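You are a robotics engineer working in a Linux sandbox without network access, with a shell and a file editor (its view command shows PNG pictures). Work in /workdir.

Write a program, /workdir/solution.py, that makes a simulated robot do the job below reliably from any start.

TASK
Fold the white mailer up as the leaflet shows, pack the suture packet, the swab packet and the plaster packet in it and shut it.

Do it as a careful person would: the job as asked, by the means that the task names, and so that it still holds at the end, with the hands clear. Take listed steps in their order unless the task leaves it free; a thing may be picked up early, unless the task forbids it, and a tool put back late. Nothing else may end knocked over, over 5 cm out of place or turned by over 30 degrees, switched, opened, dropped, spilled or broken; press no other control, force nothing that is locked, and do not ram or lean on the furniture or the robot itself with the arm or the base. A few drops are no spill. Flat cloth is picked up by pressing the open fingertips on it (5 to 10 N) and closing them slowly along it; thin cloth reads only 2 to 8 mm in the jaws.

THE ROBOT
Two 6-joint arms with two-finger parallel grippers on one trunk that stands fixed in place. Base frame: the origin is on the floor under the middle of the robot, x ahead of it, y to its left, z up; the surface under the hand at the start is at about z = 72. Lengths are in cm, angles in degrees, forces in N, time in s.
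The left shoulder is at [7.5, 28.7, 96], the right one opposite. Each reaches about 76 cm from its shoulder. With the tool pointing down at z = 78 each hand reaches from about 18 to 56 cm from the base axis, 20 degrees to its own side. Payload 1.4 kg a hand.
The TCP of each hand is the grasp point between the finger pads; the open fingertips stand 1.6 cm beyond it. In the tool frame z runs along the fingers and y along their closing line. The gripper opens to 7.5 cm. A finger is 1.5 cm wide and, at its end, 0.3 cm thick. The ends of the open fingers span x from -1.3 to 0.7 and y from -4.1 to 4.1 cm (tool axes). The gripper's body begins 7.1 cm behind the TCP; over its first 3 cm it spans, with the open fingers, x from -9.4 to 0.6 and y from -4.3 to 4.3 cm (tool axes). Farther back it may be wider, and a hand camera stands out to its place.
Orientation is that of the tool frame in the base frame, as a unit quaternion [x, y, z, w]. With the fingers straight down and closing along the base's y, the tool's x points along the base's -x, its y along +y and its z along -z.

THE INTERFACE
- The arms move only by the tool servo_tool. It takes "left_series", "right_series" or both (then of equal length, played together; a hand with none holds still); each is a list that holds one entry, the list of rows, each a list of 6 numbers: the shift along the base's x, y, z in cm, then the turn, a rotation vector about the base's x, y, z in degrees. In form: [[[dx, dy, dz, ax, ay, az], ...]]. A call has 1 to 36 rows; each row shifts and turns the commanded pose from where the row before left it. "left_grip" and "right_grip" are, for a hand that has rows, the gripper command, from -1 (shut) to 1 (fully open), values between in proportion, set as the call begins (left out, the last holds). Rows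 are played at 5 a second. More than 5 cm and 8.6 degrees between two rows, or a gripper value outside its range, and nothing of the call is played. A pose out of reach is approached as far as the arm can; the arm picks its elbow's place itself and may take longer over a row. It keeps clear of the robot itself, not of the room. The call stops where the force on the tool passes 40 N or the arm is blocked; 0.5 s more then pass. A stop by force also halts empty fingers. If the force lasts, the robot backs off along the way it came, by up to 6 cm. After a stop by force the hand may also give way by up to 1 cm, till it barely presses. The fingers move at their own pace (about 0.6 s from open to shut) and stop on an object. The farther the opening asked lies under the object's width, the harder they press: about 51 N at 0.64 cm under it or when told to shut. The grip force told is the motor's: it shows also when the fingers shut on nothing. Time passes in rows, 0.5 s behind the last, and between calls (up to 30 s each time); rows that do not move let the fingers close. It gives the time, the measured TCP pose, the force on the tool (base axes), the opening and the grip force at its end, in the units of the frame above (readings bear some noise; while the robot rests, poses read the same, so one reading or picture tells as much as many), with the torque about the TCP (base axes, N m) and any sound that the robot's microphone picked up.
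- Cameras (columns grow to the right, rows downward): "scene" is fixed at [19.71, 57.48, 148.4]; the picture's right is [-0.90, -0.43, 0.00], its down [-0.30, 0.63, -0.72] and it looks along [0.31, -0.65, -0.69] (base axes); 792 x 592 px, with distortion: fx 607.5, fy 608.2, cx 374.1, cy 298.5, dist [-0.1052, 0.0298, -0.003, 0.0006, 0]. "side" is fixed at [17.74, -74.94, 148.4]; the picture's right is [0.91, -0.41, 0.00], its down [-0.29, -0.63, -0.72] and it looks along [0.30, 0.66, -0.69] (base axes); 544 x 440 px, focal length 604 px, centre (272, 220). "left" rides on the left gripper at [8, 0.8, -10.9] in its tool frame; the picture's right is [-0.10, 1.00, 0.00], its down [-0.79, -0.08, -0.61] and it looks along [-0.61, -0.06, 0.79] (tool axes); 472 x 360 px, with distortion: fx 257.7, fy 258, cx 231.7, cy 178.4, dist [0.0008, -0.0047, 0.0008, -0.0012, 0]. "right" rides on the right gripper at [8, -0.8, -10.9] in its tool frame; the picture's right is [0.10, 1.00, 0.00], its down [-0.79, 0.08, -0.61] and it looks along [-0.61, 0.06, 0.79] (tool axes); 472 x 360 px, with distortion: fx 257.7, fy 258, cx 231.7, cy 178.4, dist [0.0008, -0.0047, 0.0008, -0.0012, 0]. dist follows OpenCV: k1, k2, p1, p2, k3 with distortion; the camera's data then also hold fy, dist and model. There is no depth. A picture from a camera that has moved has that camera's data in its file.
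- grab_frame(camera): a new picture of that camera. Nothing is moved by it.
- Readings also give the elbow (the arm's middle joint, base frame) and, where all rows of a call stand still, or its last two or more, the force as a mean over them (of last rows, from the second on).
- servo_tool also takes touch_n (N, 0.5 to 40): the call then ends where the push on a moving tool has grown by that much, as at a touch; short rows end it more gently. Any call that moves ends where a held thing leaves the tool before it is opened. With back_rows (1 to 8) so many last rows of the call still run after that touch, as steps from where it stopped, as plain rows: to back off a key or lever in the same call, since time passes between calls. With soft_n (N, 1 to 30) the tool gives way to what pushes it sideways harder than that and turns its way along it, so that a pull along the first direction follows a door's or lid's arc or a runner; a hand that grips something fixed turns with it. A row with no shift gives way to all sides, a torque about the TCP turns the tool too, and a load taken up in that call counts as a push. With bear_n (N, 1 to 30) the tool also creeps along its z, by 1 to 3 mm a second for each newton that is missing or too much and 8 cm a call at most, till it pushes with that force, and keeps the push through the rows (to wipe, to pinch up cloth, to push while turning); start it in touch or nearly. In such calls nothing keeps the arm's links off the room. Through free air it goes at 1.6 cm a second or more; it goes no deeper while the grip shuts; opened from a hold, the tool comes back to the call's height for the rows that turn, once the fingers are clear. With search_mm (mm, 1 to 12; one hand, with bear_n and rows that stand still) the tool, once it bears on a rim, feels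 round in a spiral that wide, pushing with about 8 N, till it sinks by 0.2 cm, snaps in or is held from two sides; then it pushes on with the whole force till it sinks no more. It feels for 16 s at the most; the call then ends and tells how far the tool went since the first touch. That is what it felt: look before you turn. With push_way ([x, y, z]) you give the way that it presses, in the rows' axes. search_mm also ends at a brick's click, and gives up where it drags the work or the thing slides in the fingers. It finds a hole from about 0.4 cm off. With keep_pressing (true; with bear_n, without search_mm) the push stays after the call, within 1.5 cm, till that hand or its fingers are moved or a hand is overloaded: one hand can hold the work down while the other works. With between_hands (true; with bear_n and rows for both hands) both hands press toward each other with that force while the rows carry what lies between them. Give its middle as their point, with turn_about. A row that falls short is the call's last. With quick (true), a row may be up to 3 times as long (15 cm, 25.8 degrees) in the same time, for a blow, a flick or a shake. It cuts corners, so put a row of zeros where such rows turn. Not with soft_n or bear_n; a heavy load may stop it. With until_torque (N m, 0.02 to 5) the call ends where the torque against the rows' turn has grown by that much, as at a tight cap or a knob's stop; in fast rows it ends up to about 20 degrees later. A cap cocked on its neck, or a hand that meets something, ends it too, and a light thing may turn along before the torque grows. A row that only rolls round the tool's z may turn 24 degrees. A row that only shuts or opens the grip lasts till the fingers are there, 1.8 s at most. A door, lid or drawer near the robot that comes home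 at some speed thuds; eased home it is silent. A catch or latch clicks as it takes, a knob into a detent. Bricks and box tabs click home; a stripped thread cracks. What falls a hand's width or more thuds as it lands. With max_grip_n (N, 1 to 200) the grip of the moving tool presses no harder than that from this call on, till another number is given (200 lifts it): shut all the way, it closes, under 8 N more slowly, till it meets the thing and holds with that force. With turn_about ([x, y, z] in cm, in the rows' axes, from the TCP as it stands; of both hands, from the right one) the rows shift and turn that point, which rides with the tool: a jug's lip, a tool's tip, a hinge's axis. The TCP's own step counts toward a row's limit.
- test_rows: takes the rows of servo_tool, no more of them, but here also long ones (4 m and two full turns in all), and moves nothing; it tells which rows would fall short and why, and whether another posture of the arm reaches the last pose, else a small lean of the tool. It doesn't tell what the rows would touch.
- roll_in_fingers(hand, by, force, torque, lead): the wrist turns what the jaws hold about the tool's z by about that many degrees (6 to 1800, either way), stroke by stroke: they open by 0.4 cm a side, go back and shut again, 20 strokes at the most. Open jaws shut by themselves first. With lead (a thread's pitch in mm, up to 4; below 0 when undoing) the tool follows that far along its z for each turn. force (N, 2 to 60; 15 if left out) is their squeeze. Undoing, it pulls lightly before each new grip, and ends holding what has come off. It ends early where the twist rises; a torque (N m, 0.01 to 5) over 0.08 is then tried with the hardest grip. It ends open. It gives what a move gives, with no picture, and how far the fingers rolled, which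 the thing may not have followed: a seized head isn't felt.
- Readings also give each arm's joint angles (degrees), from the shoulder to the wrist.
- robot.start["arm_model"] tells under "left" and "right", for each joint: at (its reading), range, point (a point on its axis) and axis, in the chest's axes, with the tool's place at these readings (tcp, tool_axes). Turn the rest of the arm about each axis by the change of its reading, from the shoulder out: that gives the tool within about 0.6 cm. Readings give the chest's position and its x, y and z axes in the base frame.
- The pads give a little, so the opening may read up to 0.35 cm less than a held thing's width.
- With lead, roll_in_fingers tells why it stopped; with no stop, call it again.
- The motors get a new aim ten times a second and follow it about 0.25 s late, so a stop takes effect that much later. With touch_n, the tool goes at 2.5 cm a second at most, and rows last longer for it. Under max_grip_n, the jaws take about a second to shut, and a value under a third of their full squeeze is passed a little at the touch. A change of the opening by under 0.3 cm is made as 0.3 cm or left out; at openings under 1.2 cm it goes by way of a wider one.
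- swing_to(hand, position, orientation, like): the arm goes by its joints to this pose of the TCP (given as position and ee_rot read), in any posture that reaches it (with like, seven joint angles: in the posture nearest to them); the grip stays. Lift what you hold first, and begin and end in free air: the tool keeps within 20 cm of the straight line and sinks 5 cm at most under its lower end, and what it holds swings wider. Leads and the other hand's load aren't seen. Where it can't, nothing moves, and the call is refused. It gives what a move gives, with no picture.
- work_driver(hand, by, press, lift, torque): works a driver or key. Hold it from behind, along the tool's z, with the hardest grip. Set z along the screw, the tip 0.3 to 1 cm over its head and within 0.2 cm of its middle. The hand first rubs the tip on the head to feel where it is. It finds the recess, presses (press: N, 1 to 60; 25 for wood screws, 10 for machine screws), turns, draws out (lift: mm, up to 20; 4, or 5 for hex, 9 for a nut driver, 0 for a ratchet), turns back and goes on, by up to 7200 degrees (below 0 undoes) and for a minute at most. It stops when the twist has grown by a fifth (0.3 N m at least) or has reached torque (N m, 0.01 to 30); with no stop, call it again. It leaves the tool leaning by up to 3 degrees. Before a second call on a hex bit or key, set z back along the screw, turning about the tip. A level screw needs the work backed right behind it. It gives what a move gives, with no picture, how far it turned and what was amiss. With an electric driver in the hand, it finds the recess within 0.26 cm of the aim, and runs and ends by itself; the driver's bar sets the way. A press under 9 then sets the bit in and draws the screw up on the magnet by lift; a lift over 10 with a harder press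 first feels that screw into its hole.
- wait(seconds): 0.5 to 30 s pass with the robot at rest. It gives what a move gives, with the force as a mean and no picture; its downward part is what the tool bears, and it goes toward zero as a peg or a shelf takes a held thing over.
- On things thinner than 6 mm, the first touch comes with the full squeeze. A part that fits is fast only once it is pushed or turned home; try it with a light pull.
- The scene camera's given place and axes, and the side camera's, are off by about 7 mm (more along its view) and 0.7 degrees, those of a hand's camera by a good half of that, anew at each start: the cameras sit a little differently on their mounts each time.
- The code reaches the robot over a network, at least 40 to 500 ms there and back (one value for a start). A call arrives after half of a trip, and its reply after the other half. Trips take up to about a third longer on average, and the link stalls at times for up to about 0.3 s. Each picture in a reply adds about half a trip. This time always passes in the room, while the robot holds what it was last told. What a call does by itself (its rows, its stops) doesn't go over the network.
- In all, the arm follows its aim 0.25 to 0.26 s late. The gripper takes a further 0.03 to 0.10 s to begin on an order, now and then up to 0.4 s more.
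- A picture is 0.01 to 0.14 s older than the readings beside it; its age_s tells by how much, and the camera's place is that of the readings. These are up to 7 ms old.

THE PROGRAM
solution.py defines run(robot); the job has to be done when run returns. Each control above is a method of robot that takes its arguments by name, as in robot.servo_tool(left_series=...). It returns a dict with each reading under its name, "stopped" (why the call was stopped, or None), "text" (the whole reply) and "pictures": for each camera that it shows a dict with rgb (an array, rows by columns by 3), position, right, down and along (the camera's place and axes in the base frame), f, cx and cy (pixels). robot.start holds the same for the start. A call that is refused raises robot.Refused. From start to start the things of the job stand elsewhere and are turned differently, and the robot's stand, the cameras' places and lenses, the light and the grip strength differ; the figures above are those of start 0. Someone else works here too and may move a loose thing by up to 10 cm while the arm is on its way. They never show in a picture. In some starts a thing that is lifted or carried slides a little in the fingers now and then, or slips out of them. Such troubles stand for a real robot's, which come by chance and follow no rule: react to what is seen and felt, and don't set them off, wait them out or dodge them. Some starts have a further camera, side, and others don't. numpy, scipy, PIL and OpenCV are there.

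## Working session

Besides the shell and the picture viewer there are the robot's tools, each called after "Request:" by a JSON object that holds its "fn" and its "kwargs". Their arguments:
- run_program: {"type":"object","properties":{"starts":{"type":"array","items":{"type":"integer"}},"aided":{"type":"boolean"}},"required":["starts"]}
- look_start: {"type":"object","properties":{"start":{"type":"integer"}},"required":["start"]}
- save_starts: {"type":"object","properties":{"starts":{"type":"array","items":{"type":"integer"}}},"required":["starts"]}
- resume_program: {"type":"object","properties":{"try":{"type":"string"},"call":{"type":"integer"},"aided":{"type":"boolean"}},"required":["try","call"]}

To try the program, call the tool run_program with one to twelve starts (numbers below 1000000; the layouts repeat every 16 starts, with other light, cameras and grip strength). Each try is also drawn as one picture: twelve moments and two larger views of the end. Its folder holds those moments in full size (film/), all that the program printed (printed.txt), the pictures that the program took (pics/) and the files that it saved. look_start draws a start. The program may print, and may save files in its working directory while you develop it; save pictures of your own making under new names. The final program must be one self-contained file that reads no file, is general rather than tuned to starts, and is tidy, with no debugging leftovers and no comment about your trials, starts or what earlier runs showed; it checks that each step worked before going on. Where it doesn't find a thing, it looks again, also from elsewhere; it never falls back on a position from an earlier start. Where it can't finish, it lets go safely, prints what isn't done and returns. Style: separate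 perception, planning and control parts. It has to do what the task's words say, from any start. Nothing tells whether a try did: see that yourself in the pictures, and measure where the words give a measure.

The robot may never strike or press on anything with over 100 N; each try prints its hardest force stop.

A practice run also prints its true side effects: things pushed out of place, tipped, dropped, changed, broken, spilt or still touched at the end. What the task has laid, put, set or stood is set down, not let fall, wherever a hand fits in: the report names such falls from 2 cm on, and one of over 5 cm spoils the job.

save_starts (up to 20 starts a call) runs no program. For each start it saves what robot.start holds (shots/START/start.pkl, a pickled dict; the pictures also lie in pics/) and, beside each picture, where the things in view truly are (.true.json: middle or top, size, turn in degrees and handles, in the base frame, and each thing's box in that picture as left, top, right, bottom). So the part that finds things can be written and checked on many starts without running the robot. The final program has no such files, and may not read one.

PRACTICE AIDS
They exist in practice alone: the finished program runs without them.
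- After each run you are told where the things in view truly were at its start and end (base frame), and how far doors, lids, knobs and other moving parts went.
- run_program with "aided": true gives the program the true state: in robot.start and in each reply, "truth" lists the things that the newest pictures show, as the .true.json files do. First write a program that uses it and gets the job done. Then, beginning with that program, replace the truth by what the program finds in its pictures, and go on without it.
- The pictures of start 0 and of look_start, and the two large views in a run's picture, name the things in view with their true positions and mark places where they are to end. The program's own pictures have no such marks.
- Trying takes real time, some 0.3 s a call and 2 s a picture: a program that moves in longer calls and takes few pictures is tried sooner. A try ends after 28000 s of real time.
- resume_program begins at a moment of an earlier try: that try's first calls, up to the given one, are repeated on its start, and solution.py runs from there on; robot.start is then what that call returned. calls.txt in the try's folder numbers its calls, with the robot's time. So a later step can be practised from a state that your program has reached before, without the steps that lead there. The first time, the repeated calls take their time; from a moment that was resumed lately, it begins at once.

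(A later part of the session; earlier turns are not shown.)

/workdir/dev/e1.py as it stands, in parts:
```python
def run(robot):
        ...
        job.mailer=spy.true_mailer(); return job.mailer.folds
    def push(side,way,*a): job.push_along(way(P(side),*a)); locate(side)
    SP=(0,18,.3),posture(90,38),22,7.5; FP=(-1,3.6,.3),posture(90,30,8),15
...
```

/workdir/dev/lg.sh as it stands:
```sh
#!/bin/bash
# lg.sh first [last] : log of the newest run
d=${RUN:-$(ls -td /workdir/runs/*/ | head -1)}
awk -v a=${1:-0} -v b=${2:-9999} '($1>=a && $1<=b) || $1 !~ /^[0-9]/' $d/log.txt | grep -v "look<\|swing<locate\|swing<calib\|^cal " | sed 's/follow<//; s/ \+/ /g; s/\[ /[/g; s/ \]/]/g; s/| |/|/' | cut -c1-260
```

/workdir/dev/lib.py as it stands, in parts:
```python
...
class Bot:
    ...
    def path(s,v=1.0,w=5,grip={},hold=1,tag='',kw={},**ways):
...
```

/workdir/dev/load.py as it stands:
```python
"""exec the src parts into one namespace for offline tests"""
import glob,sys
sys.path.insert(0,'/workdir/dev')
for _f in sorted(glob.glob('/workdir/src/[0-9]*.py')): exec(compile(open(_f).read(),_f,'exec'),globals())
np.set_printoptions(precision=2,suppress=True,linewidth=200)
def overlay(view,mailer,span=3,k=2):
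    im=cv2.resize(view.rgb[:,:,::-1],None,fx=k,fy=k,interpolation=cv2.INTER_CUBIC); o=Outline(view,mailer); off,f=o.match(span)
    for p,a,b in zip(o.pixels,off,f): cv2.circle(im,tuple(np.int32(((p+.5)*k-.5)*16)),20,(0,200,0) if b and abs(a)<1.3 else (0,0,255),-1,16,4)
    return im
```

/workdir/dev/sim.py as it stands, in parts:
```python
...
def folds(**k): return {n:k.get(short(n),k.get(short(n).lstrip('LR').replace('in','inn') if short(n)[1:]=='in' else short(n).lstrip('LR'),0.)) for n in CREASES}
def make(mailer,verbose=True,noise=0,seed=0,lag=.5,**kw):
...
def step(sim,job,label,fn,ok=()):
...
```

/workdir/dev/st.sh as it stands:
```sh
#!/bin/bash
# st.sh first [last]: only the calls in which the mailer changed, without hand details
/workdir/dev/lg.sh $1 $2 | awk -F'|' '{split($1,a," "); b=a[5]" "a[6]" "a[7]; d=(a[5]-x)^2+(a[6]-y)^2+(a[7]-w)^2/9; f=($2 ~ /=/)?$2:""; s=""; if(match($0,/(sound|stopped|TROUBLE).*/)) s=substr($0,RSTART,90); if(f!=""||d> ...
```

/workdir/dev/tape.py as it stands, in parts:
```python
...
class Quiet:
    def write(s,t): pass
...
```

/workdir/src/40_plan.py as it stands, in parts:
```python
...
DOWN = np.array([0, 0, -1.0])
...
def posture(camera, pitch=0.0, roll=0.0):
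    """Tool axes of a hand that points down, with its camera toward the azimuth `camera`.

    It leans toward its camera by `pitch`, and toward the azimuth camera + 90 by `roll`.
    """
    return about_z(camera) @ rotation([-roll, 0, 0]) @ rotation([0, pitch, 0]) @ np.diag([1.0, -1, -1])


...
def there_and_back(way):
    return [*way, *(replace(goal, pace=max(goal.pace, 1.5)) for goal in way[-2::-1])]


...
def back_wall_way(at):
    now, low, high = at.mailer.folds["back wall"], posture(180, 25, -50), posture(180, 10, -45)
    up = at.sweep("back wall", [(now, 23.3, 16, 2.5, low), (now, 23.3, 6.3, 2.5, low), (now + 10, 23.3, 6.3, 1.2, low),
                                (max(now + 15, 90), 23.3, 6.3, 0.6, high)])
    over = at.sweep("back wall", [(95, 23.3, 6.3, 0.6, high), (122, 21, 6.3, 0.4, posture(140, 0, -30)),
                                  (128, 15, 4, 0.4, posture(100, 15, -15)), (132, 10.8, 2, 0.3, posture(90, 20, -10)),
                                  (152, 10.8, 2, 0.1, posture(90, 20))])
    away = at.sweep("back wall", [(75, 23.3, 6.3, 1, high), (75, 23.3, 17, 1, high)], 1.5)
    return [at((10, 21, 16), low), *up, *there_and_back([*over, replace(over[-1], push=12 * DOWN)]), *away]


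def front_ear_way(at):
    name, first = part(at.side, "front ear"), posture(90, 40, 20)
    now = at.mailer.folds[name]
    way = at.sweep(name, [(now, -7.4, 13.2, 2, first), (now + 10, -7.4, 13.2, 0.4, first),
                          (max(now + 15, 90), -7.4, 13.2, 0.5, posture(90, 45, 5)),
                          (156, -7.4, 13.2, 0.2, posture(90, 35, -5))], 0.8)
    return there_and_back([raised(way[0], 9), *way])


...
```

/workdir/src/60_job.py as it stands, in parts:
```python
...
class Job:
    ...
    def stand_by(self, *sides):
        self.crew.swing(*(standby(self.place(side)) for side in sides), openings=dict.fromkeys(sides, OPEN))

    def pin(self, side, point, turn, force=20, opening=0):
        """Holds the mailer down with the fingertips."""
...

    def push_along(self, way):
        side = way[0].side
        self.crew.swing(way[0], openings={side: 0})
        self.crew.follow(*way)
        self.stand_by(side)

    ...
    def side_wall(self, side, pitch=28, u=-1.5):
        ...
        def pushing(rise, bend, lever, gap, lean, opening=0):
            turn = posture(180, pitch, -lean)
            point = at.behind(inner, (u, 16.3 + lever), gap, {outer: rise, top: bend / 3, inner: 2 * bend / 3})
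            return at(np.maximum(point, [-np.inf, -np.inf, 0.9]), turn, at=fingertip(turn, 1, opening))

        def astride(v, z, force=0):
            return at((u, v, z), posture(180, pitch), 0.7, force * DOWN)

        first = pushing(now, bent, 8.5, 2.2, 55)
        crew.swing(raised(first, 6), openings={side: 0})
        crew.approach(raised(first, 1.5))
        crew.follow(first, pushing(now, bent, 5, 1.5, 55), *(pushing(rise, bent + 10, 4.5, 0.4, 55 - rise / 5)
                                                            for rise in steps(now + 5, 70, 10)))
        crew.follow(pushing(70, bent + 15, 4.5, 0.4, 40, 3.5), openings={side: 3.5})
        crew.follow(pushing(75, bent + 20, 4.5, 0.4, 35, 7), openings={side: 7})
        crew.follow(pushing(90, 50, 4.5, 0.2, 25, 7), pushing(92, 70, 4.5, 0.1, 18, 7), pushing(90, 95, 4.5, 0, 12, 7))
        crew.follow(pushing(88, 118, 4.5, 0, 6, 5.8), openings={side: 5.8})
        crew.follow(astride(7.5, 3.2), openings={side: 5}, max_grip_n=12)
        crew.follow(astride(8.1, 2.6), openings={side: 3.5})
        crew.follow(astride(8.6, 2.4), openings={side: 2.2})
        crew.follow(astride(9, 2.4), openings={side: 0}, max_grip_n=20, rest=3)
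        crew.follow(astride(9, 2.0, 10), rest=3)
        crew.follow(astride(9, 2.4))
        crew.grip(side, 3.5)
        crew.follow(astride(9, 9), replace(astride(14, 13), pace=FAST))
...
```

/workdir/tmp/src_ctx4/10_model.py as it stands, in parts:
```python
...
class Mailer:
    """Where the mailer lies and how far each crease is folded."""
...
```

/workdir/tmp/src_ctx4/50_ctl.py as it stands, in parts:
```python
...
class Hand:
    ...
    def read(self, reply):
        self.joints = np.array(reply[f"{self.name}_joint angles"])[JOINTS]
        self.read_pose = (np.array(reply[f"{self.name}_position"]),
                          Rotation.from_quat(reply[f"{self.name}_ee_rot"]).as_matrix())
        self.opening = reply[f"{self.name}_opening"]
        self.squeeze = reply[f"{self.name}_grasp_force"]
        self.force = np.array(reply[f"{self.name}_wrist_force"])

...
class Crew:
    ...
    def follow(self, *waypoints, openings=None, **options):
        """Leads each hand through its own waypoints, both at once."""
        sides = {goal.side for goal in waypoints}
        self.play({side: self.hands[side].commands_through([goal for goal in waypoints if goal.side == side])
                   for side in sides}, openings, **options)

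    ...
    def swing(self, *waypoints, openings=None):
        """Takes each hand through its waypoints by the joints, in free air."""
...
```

```bash
cd /workdir && dev/lg.sh 108 112 | cut -c1-170; dev/lg.sh 128 132 | cut -c1-170; dev/lg.sh 150 164 | cut -c1-170; grep "^cal" runs/034_start3/log.txt runs/030_start3/log.txt; RUN=runs/030_start3 dev/lg.sh 115 120 | cut -c1-170; cat dev/rows.py
```

```text
108 t266 pin box 37.3 1.6 -3 | Rtop=-5 Rin=7 | r [-0.1 17.6 0.5] F[-1 -1 -26] op7.5
109 t268 swing<push_along box 37.3 1.6 -3 | l [-8. 14.1 12.8] F[-3 1 0] op0.0
110 t275 push_along box 37.3 1.6 -3 | front=128 | l [-3.4 -0.1 3.6] F[6 -3 -2] op0.0
111 t282 push_along box 37.3 1.6 -3 | front=81 | l [-7.9 2.7 10.3] F[-2 2 1] op0.0
112 t285 push_along box 37.3 1.6 -3 | l [-8.1 14. 12.9] F[-2 2 0] op0.0
128 t328 push_along box 37.3 1.7 -3 | l [23.5 7.8 1.7] F[-2 -1 0] op0.0
129 t335 push_along box 37.3 1.7 -3 T3 | back=72 lid=10 Rout=-1 | l [10.1 6.2 17.5] F[-6 0 0] op0.0
130 t342 push_along box 37.3 1.7 -3 | back=122 lid=6 | l [-0.7 4.4 9.5] F[-1 -1 -2] op0.0
131 t349 push_along box 37.3 1.7 -3 | lid=3 | l [-1.8 6.2 13.5] F[-1 0 1] op0.0
132 t355 push_along box 37.3 1.7 -3 | back=72 | l [11.3 17. 17.2] F[6 2 1] op0.0
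150 t390 swing<pin box 41.2 -0.1 0 | r [0.4 17.6 12.8] F[0 1 -3] op7.5
151 t394 approach box 41.2 -0.1 0 | r [-0.2 18. 1.7] F[0 1 -1] op7.5
152 t396 pin box 41.2 -0.1 0 | Rtop=-4 Rin=5 | r [-0.5 17.6 0.5] F[1 0 -27] op7.5
153 t400 swing<push_along box 41.2 -0.1 0 | l [-7.9 13.1 10.8] F[-3 0 1] op0.0
154 t407 push_along box 41.2 -0.1 0 | Lfe=99 | l [-1.4 8.4 2.9] F[3 -2 -2] op0.0
155 t414 push_along box 41.2 -0.1 0 | front=64 Lfe=-4 | l [-7.3 12.8 3.7] F[-1 0 2] op0.0
156 t416 push_along box 41.2 -0.1 0 | Lfe=5 | l [-7.5 13.1 11.] F[1 1 3] op0.0
157 t419 swing<stand_by box 41.2 -0.1 0 | l [-2.9 20.9 17.9] F[4 0 0] op7.5
158 t420 swing<stand_by box 41.2 -0.1 0 | l [-3.2 21. 18.] F[4 0 2] op7.5
160 t425 swing<push_along box 41.2 -0.1 0 | l [2.4 21.1 12.] F[3 2 -1] op0.0
161 t432 push_along box 41.2 -0.1 0 | Lbe=28 | l [4.9 12.8 2.6] F[-4 -2 2] op0.0
162 t439 push_along box 41.2 -0.1 0 | back=60 Lbe=108 | l [2.3 8.1 2.7] F[0 0 -2] op0.0
163 t446 push_along box 41.2 -0.1 0 | Lbe=69 | l [2.2 20.9 11.9] F[-4 0 1] op0.0
164 t447 push_along box 41.2 -0.1 0 | l [1.8 20.9 11.9] F[-4 -1 2] op0.0
runs/034_start3/log.txt:cal 7 [ 0.   0.6 -0.3  0.4 -1.3 -3.8 -0.4  0.4 -0.3  0.3  0.2 -0.1 -0.   0.  -0.6 -0.1 -1.3 -0. ]
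runs/034_start3/log.txt:cal 7 [-0.2  0.4 -0.1 -2.8 -0.7  2.3 -0.1  0.3 -0.3 -0.3  0.4 -0.1 -1.4 -0.4 -0.2  0.4 -0.9 -0.2]
runs/030_start3/log.txt:cal 7 [-0.   0.6 -0.7  0.7 -1.4 -3.9 -0.4  0.4 -0.3  0.2  0.2 -0.1 -0.1  0.  -0.7 -0.1 -1.3  0. ]
runs/030_start3/log.txt:cal 7 [-0.2  0.5 -0.2 -2.5 -0.8  2.3 -0.2  0.3 -0.4 -0.3  0.3 -0.  -1.4 -0.3 -0.3  0.4 -1.2 -0.2]
115 t309 pin box 40.9 1.1 -6 | r [-0.7 15.4 0.2] F[2 -3 -29] op7.5
116 t312 front_ear box 40.9 1.1 -6 | l [-9.3 14. 10.9] F[0 2 -2] op0.0
117 t319 front_ear box 40.9 1.1 -6 | front=78 Lfe=104 | l [-1.6 8.1 3.] F[3 -2 -1] op0.0
118 t321 front_ear box 40.9 1.1 -6 | front=72 Lfe=144 | l [-3.2 5.3 2.9] F[2 -2 -1] op0.0
119 t332 wait<front_ear box 40.9 1.1 -6 | 
120 t338 front_ear box 40.9 1.1 -6 | Lfe=86 | l [-2.1 18.9 10.] F[0 0 3] op0.0
"""rows.py run call [side]: commanded joints per row of a recorded call"""
import sys; sys.path.insert(0,'/workdir/dev')
from load import *
from tape import load as tl
T=tl(sys.argv[1]); n=int(sys.argv[2]); h=sys.argv[3] if len(sys.argv)>3 else 'left'
arm=Arm(T[0][2],1 if h=='left' else -1)
prev=[r for _,_,r in T[:n] if h+'_position' in r][-1]
p=np.array(prev[h+'_position']); R=Rotation.from_quat(prev[h+'_ee_rot']).as_matrix(); q=np.array(prev[h+'_joint angles'])[JOINTS]
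print(q)
for i,row in enumerate(np.array(T[n][1][h+'_series'][0])):
    p=p+row[:3]; R=rotation(row[3:])@R; q1=arm.solve(p,R,q)
    print(i+1,row.round(1),(p+R@TIP).round(1),None if q1 is None else q1.round(0)); q=q if q1 is None else q1
r=T[n][2]; print(r['text'][:900])
```

```bash
cd /workdir && dev/lg.sh 208 218 | cut -c1-170;  dev/lg.sh 234 246 | cut -c1-170
```

```text
208 t575 swing<pin box 41.4 -0.1 0 | r [-1.3 3.2 12.3] F[4 -3 0] op0.0
209 t578 approach box 41.4 -0.1 0 | r [-1.1 3.5 1.8] F[-1 0 -2] op0.0
210 t580 pin box 41.4 -0.1 0 | r [-1.1 3.5 0.5] F[2 -2 -24] op0.0
211 t586 swing<side_wall box 41.4 -0.1 0 | l [-1.2 25.3 6.7] F[-1 0 -2] op0.0
212 t588 approach box 41.4 -0.1 0 | l [-1.1 25.1 2.5] F[2 2 -2] op0.0
213 t593 side_wall box 41.4 -0.1 0 | front=75 Lin=21 | l [-1.6 11.9 11.3] F[0 0 3] op0.0
214 t594 side_wall box 41.4 -0.1 0 | l [-1.8 11.5 11.] F[0 1 -2] op3.5
215 t596 side_wall box 41.4 -0.1 0 | l [-1.7 10.2 11.2] F[3 0 -1] op7.0
216 t599 side_wall box 41.4 -0.1 0 | l [-1.6 4.4 6.8] F[3 -3 -1] op7.0
217 t600 side_wall box 41.4 -0.1 0 | l [-1.7 5. 5.1] F[3 -3 0] op5.8
218 t602 side_wall box 41.4 -0.1 0 | l [-1.5 7.5 3.2] F[2 -2 -2] op4.9
234 t635 pin box 41.4 -0.1 0 | l [-1.2 3.6 0.4] F[1 -1 -19] op0.0
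235 t640 swing<side_wall box 41.4 -0.1 0 | r [-1.2 25.1 6.8] F[0 0 -2] op0.0
236 t642 approach box 41.4 -0.1 0 | r [-1.3 25.1 2.5] F[0 2 -2] op0.0
237 t648 side_wall box 41.4 -0.1 0 | Rfe=78 Rout=60 Rtop=7 Rin=34 | r [-1.2 12.2 11.3] F[0 -2 2] op0.0
238 t649 side_wall box 41.4 -0.1 0 | Rfe=75 Rout=49 Rin=30 | r [-1.4 11.8 11.2] F[-1 0 -3] op3.5
239 t650 side_wall box 41.4 -0.1 0 | Rout=40 Rtop=3 Rin=23 | r [-1.4 10.4 11.3] F[4 -2 -1] op7.0
240 t653 side_wall box 41.4 -0.1 0 | Rfe=79 Rout=62 Rin=20 | r [-1.4 5.6 6.4] F[2 -4 -2] op7.0
241 t655 side_wall box 41.4 -0.1 0 | Rtop=5 Rin=28 | r [-1.4 6.7 5.4] F[3 -6 -7] op5.8 g2
242 t656 side_wall box 41.4 -0.1 0 | Rfe=75 Rout=50 Rtop=12 Rin=45 | r [-0.9 11.3 4.2] F[2 -8 -9] op5.1 g4
243 t658 side_wall box 41.4 -0.1 0 | Rfe=69 Rout=43 Rtop=17 Rin=48 | r [-1.1 12.2 3.6] F[2 -4 -12] op4.1 g10
244 t659 side_wall box 41.4 -0.1 0 | Rtop=19 | r [-1.1 12.3 3.6] F[1 -3 -13] op4.1 g11
245 t660 side_wall box 41.4 -0.1 0 | front=69 Rfe=65 Rtop=40 Rin=24 | r [-1.1 12.3 3.7] F[3 -4 -11] op3.4 g17
246 t662 side_wall box 41.4 -0.1 0 | Rfe=62 Rout=39 Rtop=62 | r [-1. 12.7 3.6] F[5 -7 -27] op3.2 g22
```

```bash
cd /workdir && python3 - <<'E'
p='src/40_plan.py'; s=open(p).read()
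s=s.replace('''    return [*way, *(replace(goal, pace=max(goal.pace, 1.5)) for goal in way[-2::-1])]
''','''    return way, [replace(goal, pace=max(goal.pace, 1.2)) for goal in way[-2::-1]]
''')
s=s.replace("    return [at((10, 21, 16), low), *up, *there_and_back([*over, replace(over[-1], push=12 * DOWN)]), *away]","    return [at((10, 21, 16), low), *up, *over, replace(over[-1], push=12 * DOWN)], [*over[::-1], *away]")
s=s.replace("-7.4, 13.2, 0.5, posture(90, 45, 5)","-7.4, 12.9, 0.5, posture(90, 45, 5)").replace("(156, -7.4, 13.2, 0.2,","(156, -7.4, 12.8, 0.2,")
open(p,'w').write(s)
p='src/60_job.py'; s=open(p).read()
s=s.replace('''    def push_along(self, way):
        side = way[0].side
        self.crew.swing(way[0], openings={side: 0})
        self.crew.follow(*way)
''','''    def push_along(self, there, back):
        side = there[0].side
        self.crew.swing(there[0], openings={side: 0})
        self.crew.follow(*there, rest=4)
        self.crew.follow(*back)
''')
a=s.index("        crew.follow(first, pushing(now, bent, 5"); b=s.index("        crew.follow(pushing(88, 118")
s=s[:a]+'''        crew.follow(first, pushing(now, bent, 5, 1.5, 55), pushing(now + 8, bent + 10, 4, 0.6, 55),
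                    pushing(max(now + 15, 35), bent + 5, 2, 0.5, 52), pushing(max(now + 20, 65), bent, 1, 0.3, 42))
        crew.follow(pushing(68, bent, 1, 0.3, 36, 3.5), openings={side: 3.5})
        crew.follow(pushing(75, bent, 1, 0.3, 30, 7), openings={side: 7})
        crew.follow(pushing(92, bent, 1, 0.1, 28, 7), pushing(92, bent + 15, 3, 0.1, 25, 7), pushing(92, 60, 4.3, 0.1, 22, 7),
                    pushing(92, 78, 4.5, 0.1, 18, 7), pushing(90, 95, 4.5, 0, 12, 7))
'''+s[b:]
open(p,'w').write(s)
E
sed -i 's/job.push_along(way(P(side),\*a))/job.push_along(*way(P(side),*a))/' dev/e1.py
cat > tmp/t3.py <<'E'
import sys; sys.path.insert(0,'/workdir/dev')
from sim import *
for e,w in((86,85),(72,80)):
    sim,job=make(Mailer(41,0,0,folds(front=w,back=w,fe=e,be=e,lid=2,inn=13,top=0)),mu=.8,verbose=False)
    S=lambda l,f,*ok: step(sim,job,l,f,ok); P=job.place
    job.stand_by(1,-1); FP=((-1,3.6,.3),posture(90,30,8),15)
    S('pin',lambda:job.pin(-1,*FP)); sim.all=True
    S('side',lambda:job.side_wall(1))
E
python3 tmp/t3.py | cut -c1-330; python3 build.py dev/e1.py; echo "034_start3 108" > dev/resume.txt
```

```text
pin [2-4] t11 box 41.0 0.0 0 | r>floor:12@4
side [5-20] t44 box 41.0 0.0 -0 Lout=90(0..90) Ltop=90(-0..93) Lin=90(13..90) | r>floor:13@17 l>Lin:8@17 Lfe>Lout:1@10 Lbe>Lout:1@10 Lbe>Ltop:3@13 l>Lout:12@16 Lfe>Lin:0@16 Lbe>Lin:0@16 click
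pin [2-4] t11 box 41.0 0.0 0 | r>floor:12@4
side [5-20] t44 box 41.0 0.0 -0 Lfe=76(72..94) Lbe=76(72..94) Lout=47(0..91) Ltop=30(-0..64) Lin=68(13..115) | r>floor:13@17 l>Lin:21@15 Lfe>Lout:6@15 Lbe>Lout:3@17 Lbe>Ltop:230@16 Lfe>Ltop:78@17 Lbe>Lin:157@15 l>Lout:16@16 Lfe>Lin:57@17 l>Ltop:1@19
```

Request:
{"fn": "resume_program", "kwargs": {"try": "runs/034_start3", "call": 108, "aided": true}}

```text
start 3: the program ran to its end; ended at 710 s after 152 calls; force stops 0; side effects: none; picture: runs/035_start3/film.png
truly, at the start (base frame, cm): white mailer middle [35.3, 5.6, 72.1], turned -92.0 degrees; suture packet middle [37.5, 37.2, 72.8], turned 17.0 degrees; white mailer inside top [35.7, 5.6, 72.3], turned -92.0 degrees; swab packet middle [58.9, 28.5, 72.8], turned -123.0 degrees; plaster packet middle [42.7, -40.2, 72.8], turned -45.0 degrees; suture hank middle [33.8, 58.1, 75.7], turned -90.0 degrees; suture hank middle [33.8, 55.1, 75.7], turned -90.0 degrees; suture hank middle [33.8, 61.1, 75.7], turned -90.0 degrees; suture hank middle [33.8, 52.1, 75.7], turned -90.0 degrees; suture hank middle [33.8, 49.1, 75.7], turned -90.0 degrees; suture hank middle [33.8, 46.1, 75.7], turned -90.0 degrees; hank block middle [33.8, 53.5, 73.4], turned -90.0 degrees; white mailer right front ear middle [26.6, -5.5, 72.1], turned to -0.0 degrees (shut 90.0, open 0.0); domed lid middle [48.3, 55.0, 75.5], turned -90.0 degrees; white mailer right outer wall middle [34.9, -6.9, 72.1], turned to -0.0 degrees (shut 90.0, open 0.0); white mailer right wall top middle [34.8, -10.4, 72.1], turned to 0.0 degrees (shut 90.0, open 0.0)
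truly, at the end (base frame, cm): white mailer middle [41.4, -0.3, 72.1], turned -91.0 degrees; suture packet middle [37.5, 37.2, 72.8], turned 17.0 degrees; white mailer inside top [41.8, -0.3, 72.3], turned -91.0 degrees; swab packet middle [58.9, 28.5, 72.8], turned -123.0 degrees; plaster packet middle [42.7, -40.2, 72.8], turned -45.0 degrees; white mailer right inner wall middle [41.3, -11.4, 79.9], turned to 66.0 degrees (shut 90.0, open 0.0); white mailer left inner wall middle [41.5, 11.2, 79.9], turned to 64.7 degrees (shut 90.0, open 0.0); white mailer right wall top middle [41.3, -13.6, 77.5], turned to 19.6 degrees (shut 90.0, open 0.0); white mailer left wall top middle [41.6, 13.2, 77.3], turned to 18.3 degrees (shut 90.0, open 0.0); white mailer right outer wall middle [41.3, -11.6, 74.7], turned to 52.3 degrees (shut 90.0, open 0.0); white mailer right front ear middle [37.1, -9.7, 75.8], turned to 79.7 degrees (shut 90.0, open 0.0); white mailer right lid wing middle [52.4, -10.9, 82.2], turned to 0.0 degrees (shut 90.0, open 0.0); white mailer left front ear middle [37.2, 9.3, 75.8], turned to 77.2 degrees (shut 90.0, open 0.0); white mailer left outer wall middle [41.5, 11.0, 74.6], turned to 50.5 degrees (shut 90.0, open 0.0); white mailer left lid wing middle [52.6, 10.1, 82.2], turned to 0.4 degrees (shut 90.0, open 0.0); white mailer right back ear middle [46.2, -9.7, 75.9], turned to 80.5 degrees (shut 90.0, open 0.0)
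truly, parts that move: white mailer right front ear turns from 90 (shut) to 0 (open) degrees: -0 at the start, -5.6 to 148.4 on the way, 79.7 at the end; white mailer right outer wall turns from 90 (shut) to 0 (open) degrees: -0 at the start, -2.8 to 99 on the way, 52.3 at the end; white mailer right wall top turns from 90 (shut) to 0 (open) degrees: 0 at the start, -5.4 to 43.4 on the way, 19.6 at the end; white mailer left inner wall turns from 90 (shut) to 0 (open) degrees: 0 at the start, 0 to 115.2 on the way, 64.7 at the end; white mailer left wall top turns from 90 (shut) to 0 (open) degrees: 0 at the start, -5.3 to 38.1 on the way, 18.3 at the end; white mailer left front ear turns from 90 (shut) to 0 (open) degrees: -0 at the start, -5.6 to 144 on the way, 77.2 at the end; white mailer left outer wall turns from 90 (shut) to 0 (open) degrees: -0 at the start, -1.5 to 97.1 on the way, 50.5 at the end; white mailer right inner wall turns from 90 (shut) to 0 (open) degrees: 0 at the start, 0 to 113 on the way, 66 at the end
```

```bash
cd /workdir && dev/st.sh 109
```

```text
109 swing [37.3 1.6 -3]; 110 push_along front=128; 111 front=137 Lfe=-4 Rfe=-4 Rin=4; 112 front=81 Lfe=-1 Rfe=-1; 121 pinch_fold back=42 Lbe=13 Rout=-3; 122 back=10 Lbe=0; 130 push_along back=73 lid=9 Rtop=-3 Rin=8; 131 back=123 lid=6 Rout=0 Rin=4; 132 back=143 lid=1 Lbe=-12 Rbe=-12; 133 Lbe=-3 Rbe=-3 Rout=-3; 134 back=78; 138 unpin Rout=0 Rin=13; 146 slide [41.3 -0.2 0] back=76; 154 pin Rin=5; 156 push_along Lfe=98; 157 front=73 Lfe=144; 158 Lfe=77; 164 Lbe=30; 165 back=72 Lbe=26; 166 Lfe=61 Lbe=-4; 168 swing back=60; 171 unpin Rin=13; 178 pin Ltop=-5 Lin=6; 180 push_along front=79 Rfe=102; 181 front=74 Rfe=148; 182 Rfe=80; 188 Rbe=22; 189 Rbe=150; 190 Rbe=80; 196 front=92; 198 swing front=81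; 208 unpin Ltop=-1 Lin=14; 218 side_wall front=74 Lfe=77 Lbe=-7 Lout=57 Ltop=6 Lin=32; 219 Lout=62 Lin=30; 220 Lfe=82 Lout=70; 221 Lfe=116 Lout=97 Ltop=28 Lin=54; 222 front=71 Lfe=108 Ltop=37 Lin=67; 223 Lfe=91 Lout=90 Lin=93; 224 Lin=111; 225 Lin=114; 229 grip Lin=110; 230 side_wall Lfe=77 Lout=56 Ltop=19 Lin=67; 238 approach Lout=50 Lin=70; 239 pin Lin=67; 242 side_wall Rout=61 Rtop=5 Rin=26; 243 Rout=65; 244 Rfe=83 Rout=72; 245 Rfe=122 Rbe=107 Rout=99 Rtop=31 Rin=50; 246 Rfe=111 Rbe=105 Rout=97 Rtop=43 Rin=60; 247 Rfe=101 Rbe=97 Rout=94 Rtop=29 Rin=94; 248 Rfe=90 Rbe=90 Rout=89 Rtop=35 Rin=106; 249 Rin=110; 250 Rin=112; 253 grip front=69; 254 side_wall Rfe=80 Rout=52 Rtop=20 Rin=66; 255 swing Rbe=80; 256 unpin Lin=65; 
```

```bash
cd /workdir && dev/lg.sh 163 166 | cut -c1-170;  dev/lg.sh 187 190 | cut -c1-170; RUN=runs/030_start3 dev/lg.sh 121 125 | cut -c1-170; ls runs/035_start3/film; grep -n "^16[3-6]" runs/035_start3/calls.txt | cut -c1-100
```

```text
163 t445 swing<push_along box 41.3 -0.2 0 | l [2.3 21. 12.] F[3 0 -1] op0.0
164 t452 push_along box 41.3 -0.3 0 | Lbe=30 | l [4.7 13.1 2.7] F[-3 -1 3] op0.0
165 t459 push_along box 41.3 -0.2 0 | back=72 Lbe=26 | l [3.8 5.7 3.1] F[-1 -1 2] op0.0
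166 t466 push_along box 41.4 -0.2 0 | Lfe=61 Lbe=-4 | l [5.9 18.2 5.3] F[-4 0 3] op0.0
187 t521 swing<push_along box 41.4 0.0 -1 | r [2.1 21. 12.] F[4 1 -1] op0.0
188 t528 push_along box 41.4 0.0 -1 | Rbe=22 | r [5.5 13. 2.8] F[-4 -1 3] op0.0
189 t535 push_along box 41.4 0.0 -1 | Rbe=150 | r [4.7 5.6 3.6] F[3 -2 -1] op0.0
190 t542 push_along box 41.4 0.0 -1 | Rbe=80 | r [6.5 18. 4.6] F[-3 1 2] op0.0
121 t343 swing<back_ear box 40.9 1.1 -6 | l [2. 21. 10.1] F[4 2 0] op0.0
122 t350 back_ear box 40.9 1.1 -6 | Lbe=96 | l [1.4 8.8 2.8] F[-2 -1 3] op0.0
123 t354 back_ear box 40.9 1.1 -6 | back=70 Lbe=141 | l [3.5 5.9 2.7] F[1 -1 3] op0.0
124 t365 wait<back_ear box 40.9 1.1 -6 | 
125 t371 back_ear box 40.9 1.1 -6 | Lfe=81 Lbe=84 | l [0. 18.9 9.9] F[0 0 3] op0.0
00_0s.png
01_27s.png
02_60s.png
03_95s.png
04_128s.png
05_161s.png
06_207s.png
07_260s.png
08_336s.png
09_452s.png
10_573s.png
11_710s.png
163:163 445.2 s servo_tool
164:164 452.3 s servo_tool
165:165 459.1 s servo_tool
166:166 466.1 s servo_tool
```

```bash
cd /workdir && ls && wc -l src/* dev/*
```

```text
build.py
dev
pics
runs
shots
solution.py
src
start0
tmp
tools_mosaic.py
     65 src/00_head.py
     85 src/10_model.py
    120 src/20_arm.py
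    216 src/30_see.py
    148 src/40_plan.py
    164 src/50_ctl.py
    139 src/60_job.py
      0 dev/__pycache__
     21 dev/cal_extract.py
     47 dev/cal_fit.py
     39 dev/dry.py
     35 dev/e1.py
     21 dev/e2.py
     42 dev/flatfit.py
     29 dev/gen_cal.py
     15 dev/gen_guard.py
    130 dev/geo.py
      9 dev/hist.py
     36 dev/hooks.py
     68 dev/kin.py
      4 dev/lg.sh
    117 dev/lib.py
      9 dev/load.py
     12 dev/mos.py
     10 dev/peek.py
      7 dev/rect.py
      1 dev/resume.txt
     13 dev/rows.py
    159 dev/sim.py
      3 dev/st.sh
     46 dev/tape.py
     20 dev/views.py
   1830 totalwc: dev/__pycache__: Is a directory
```

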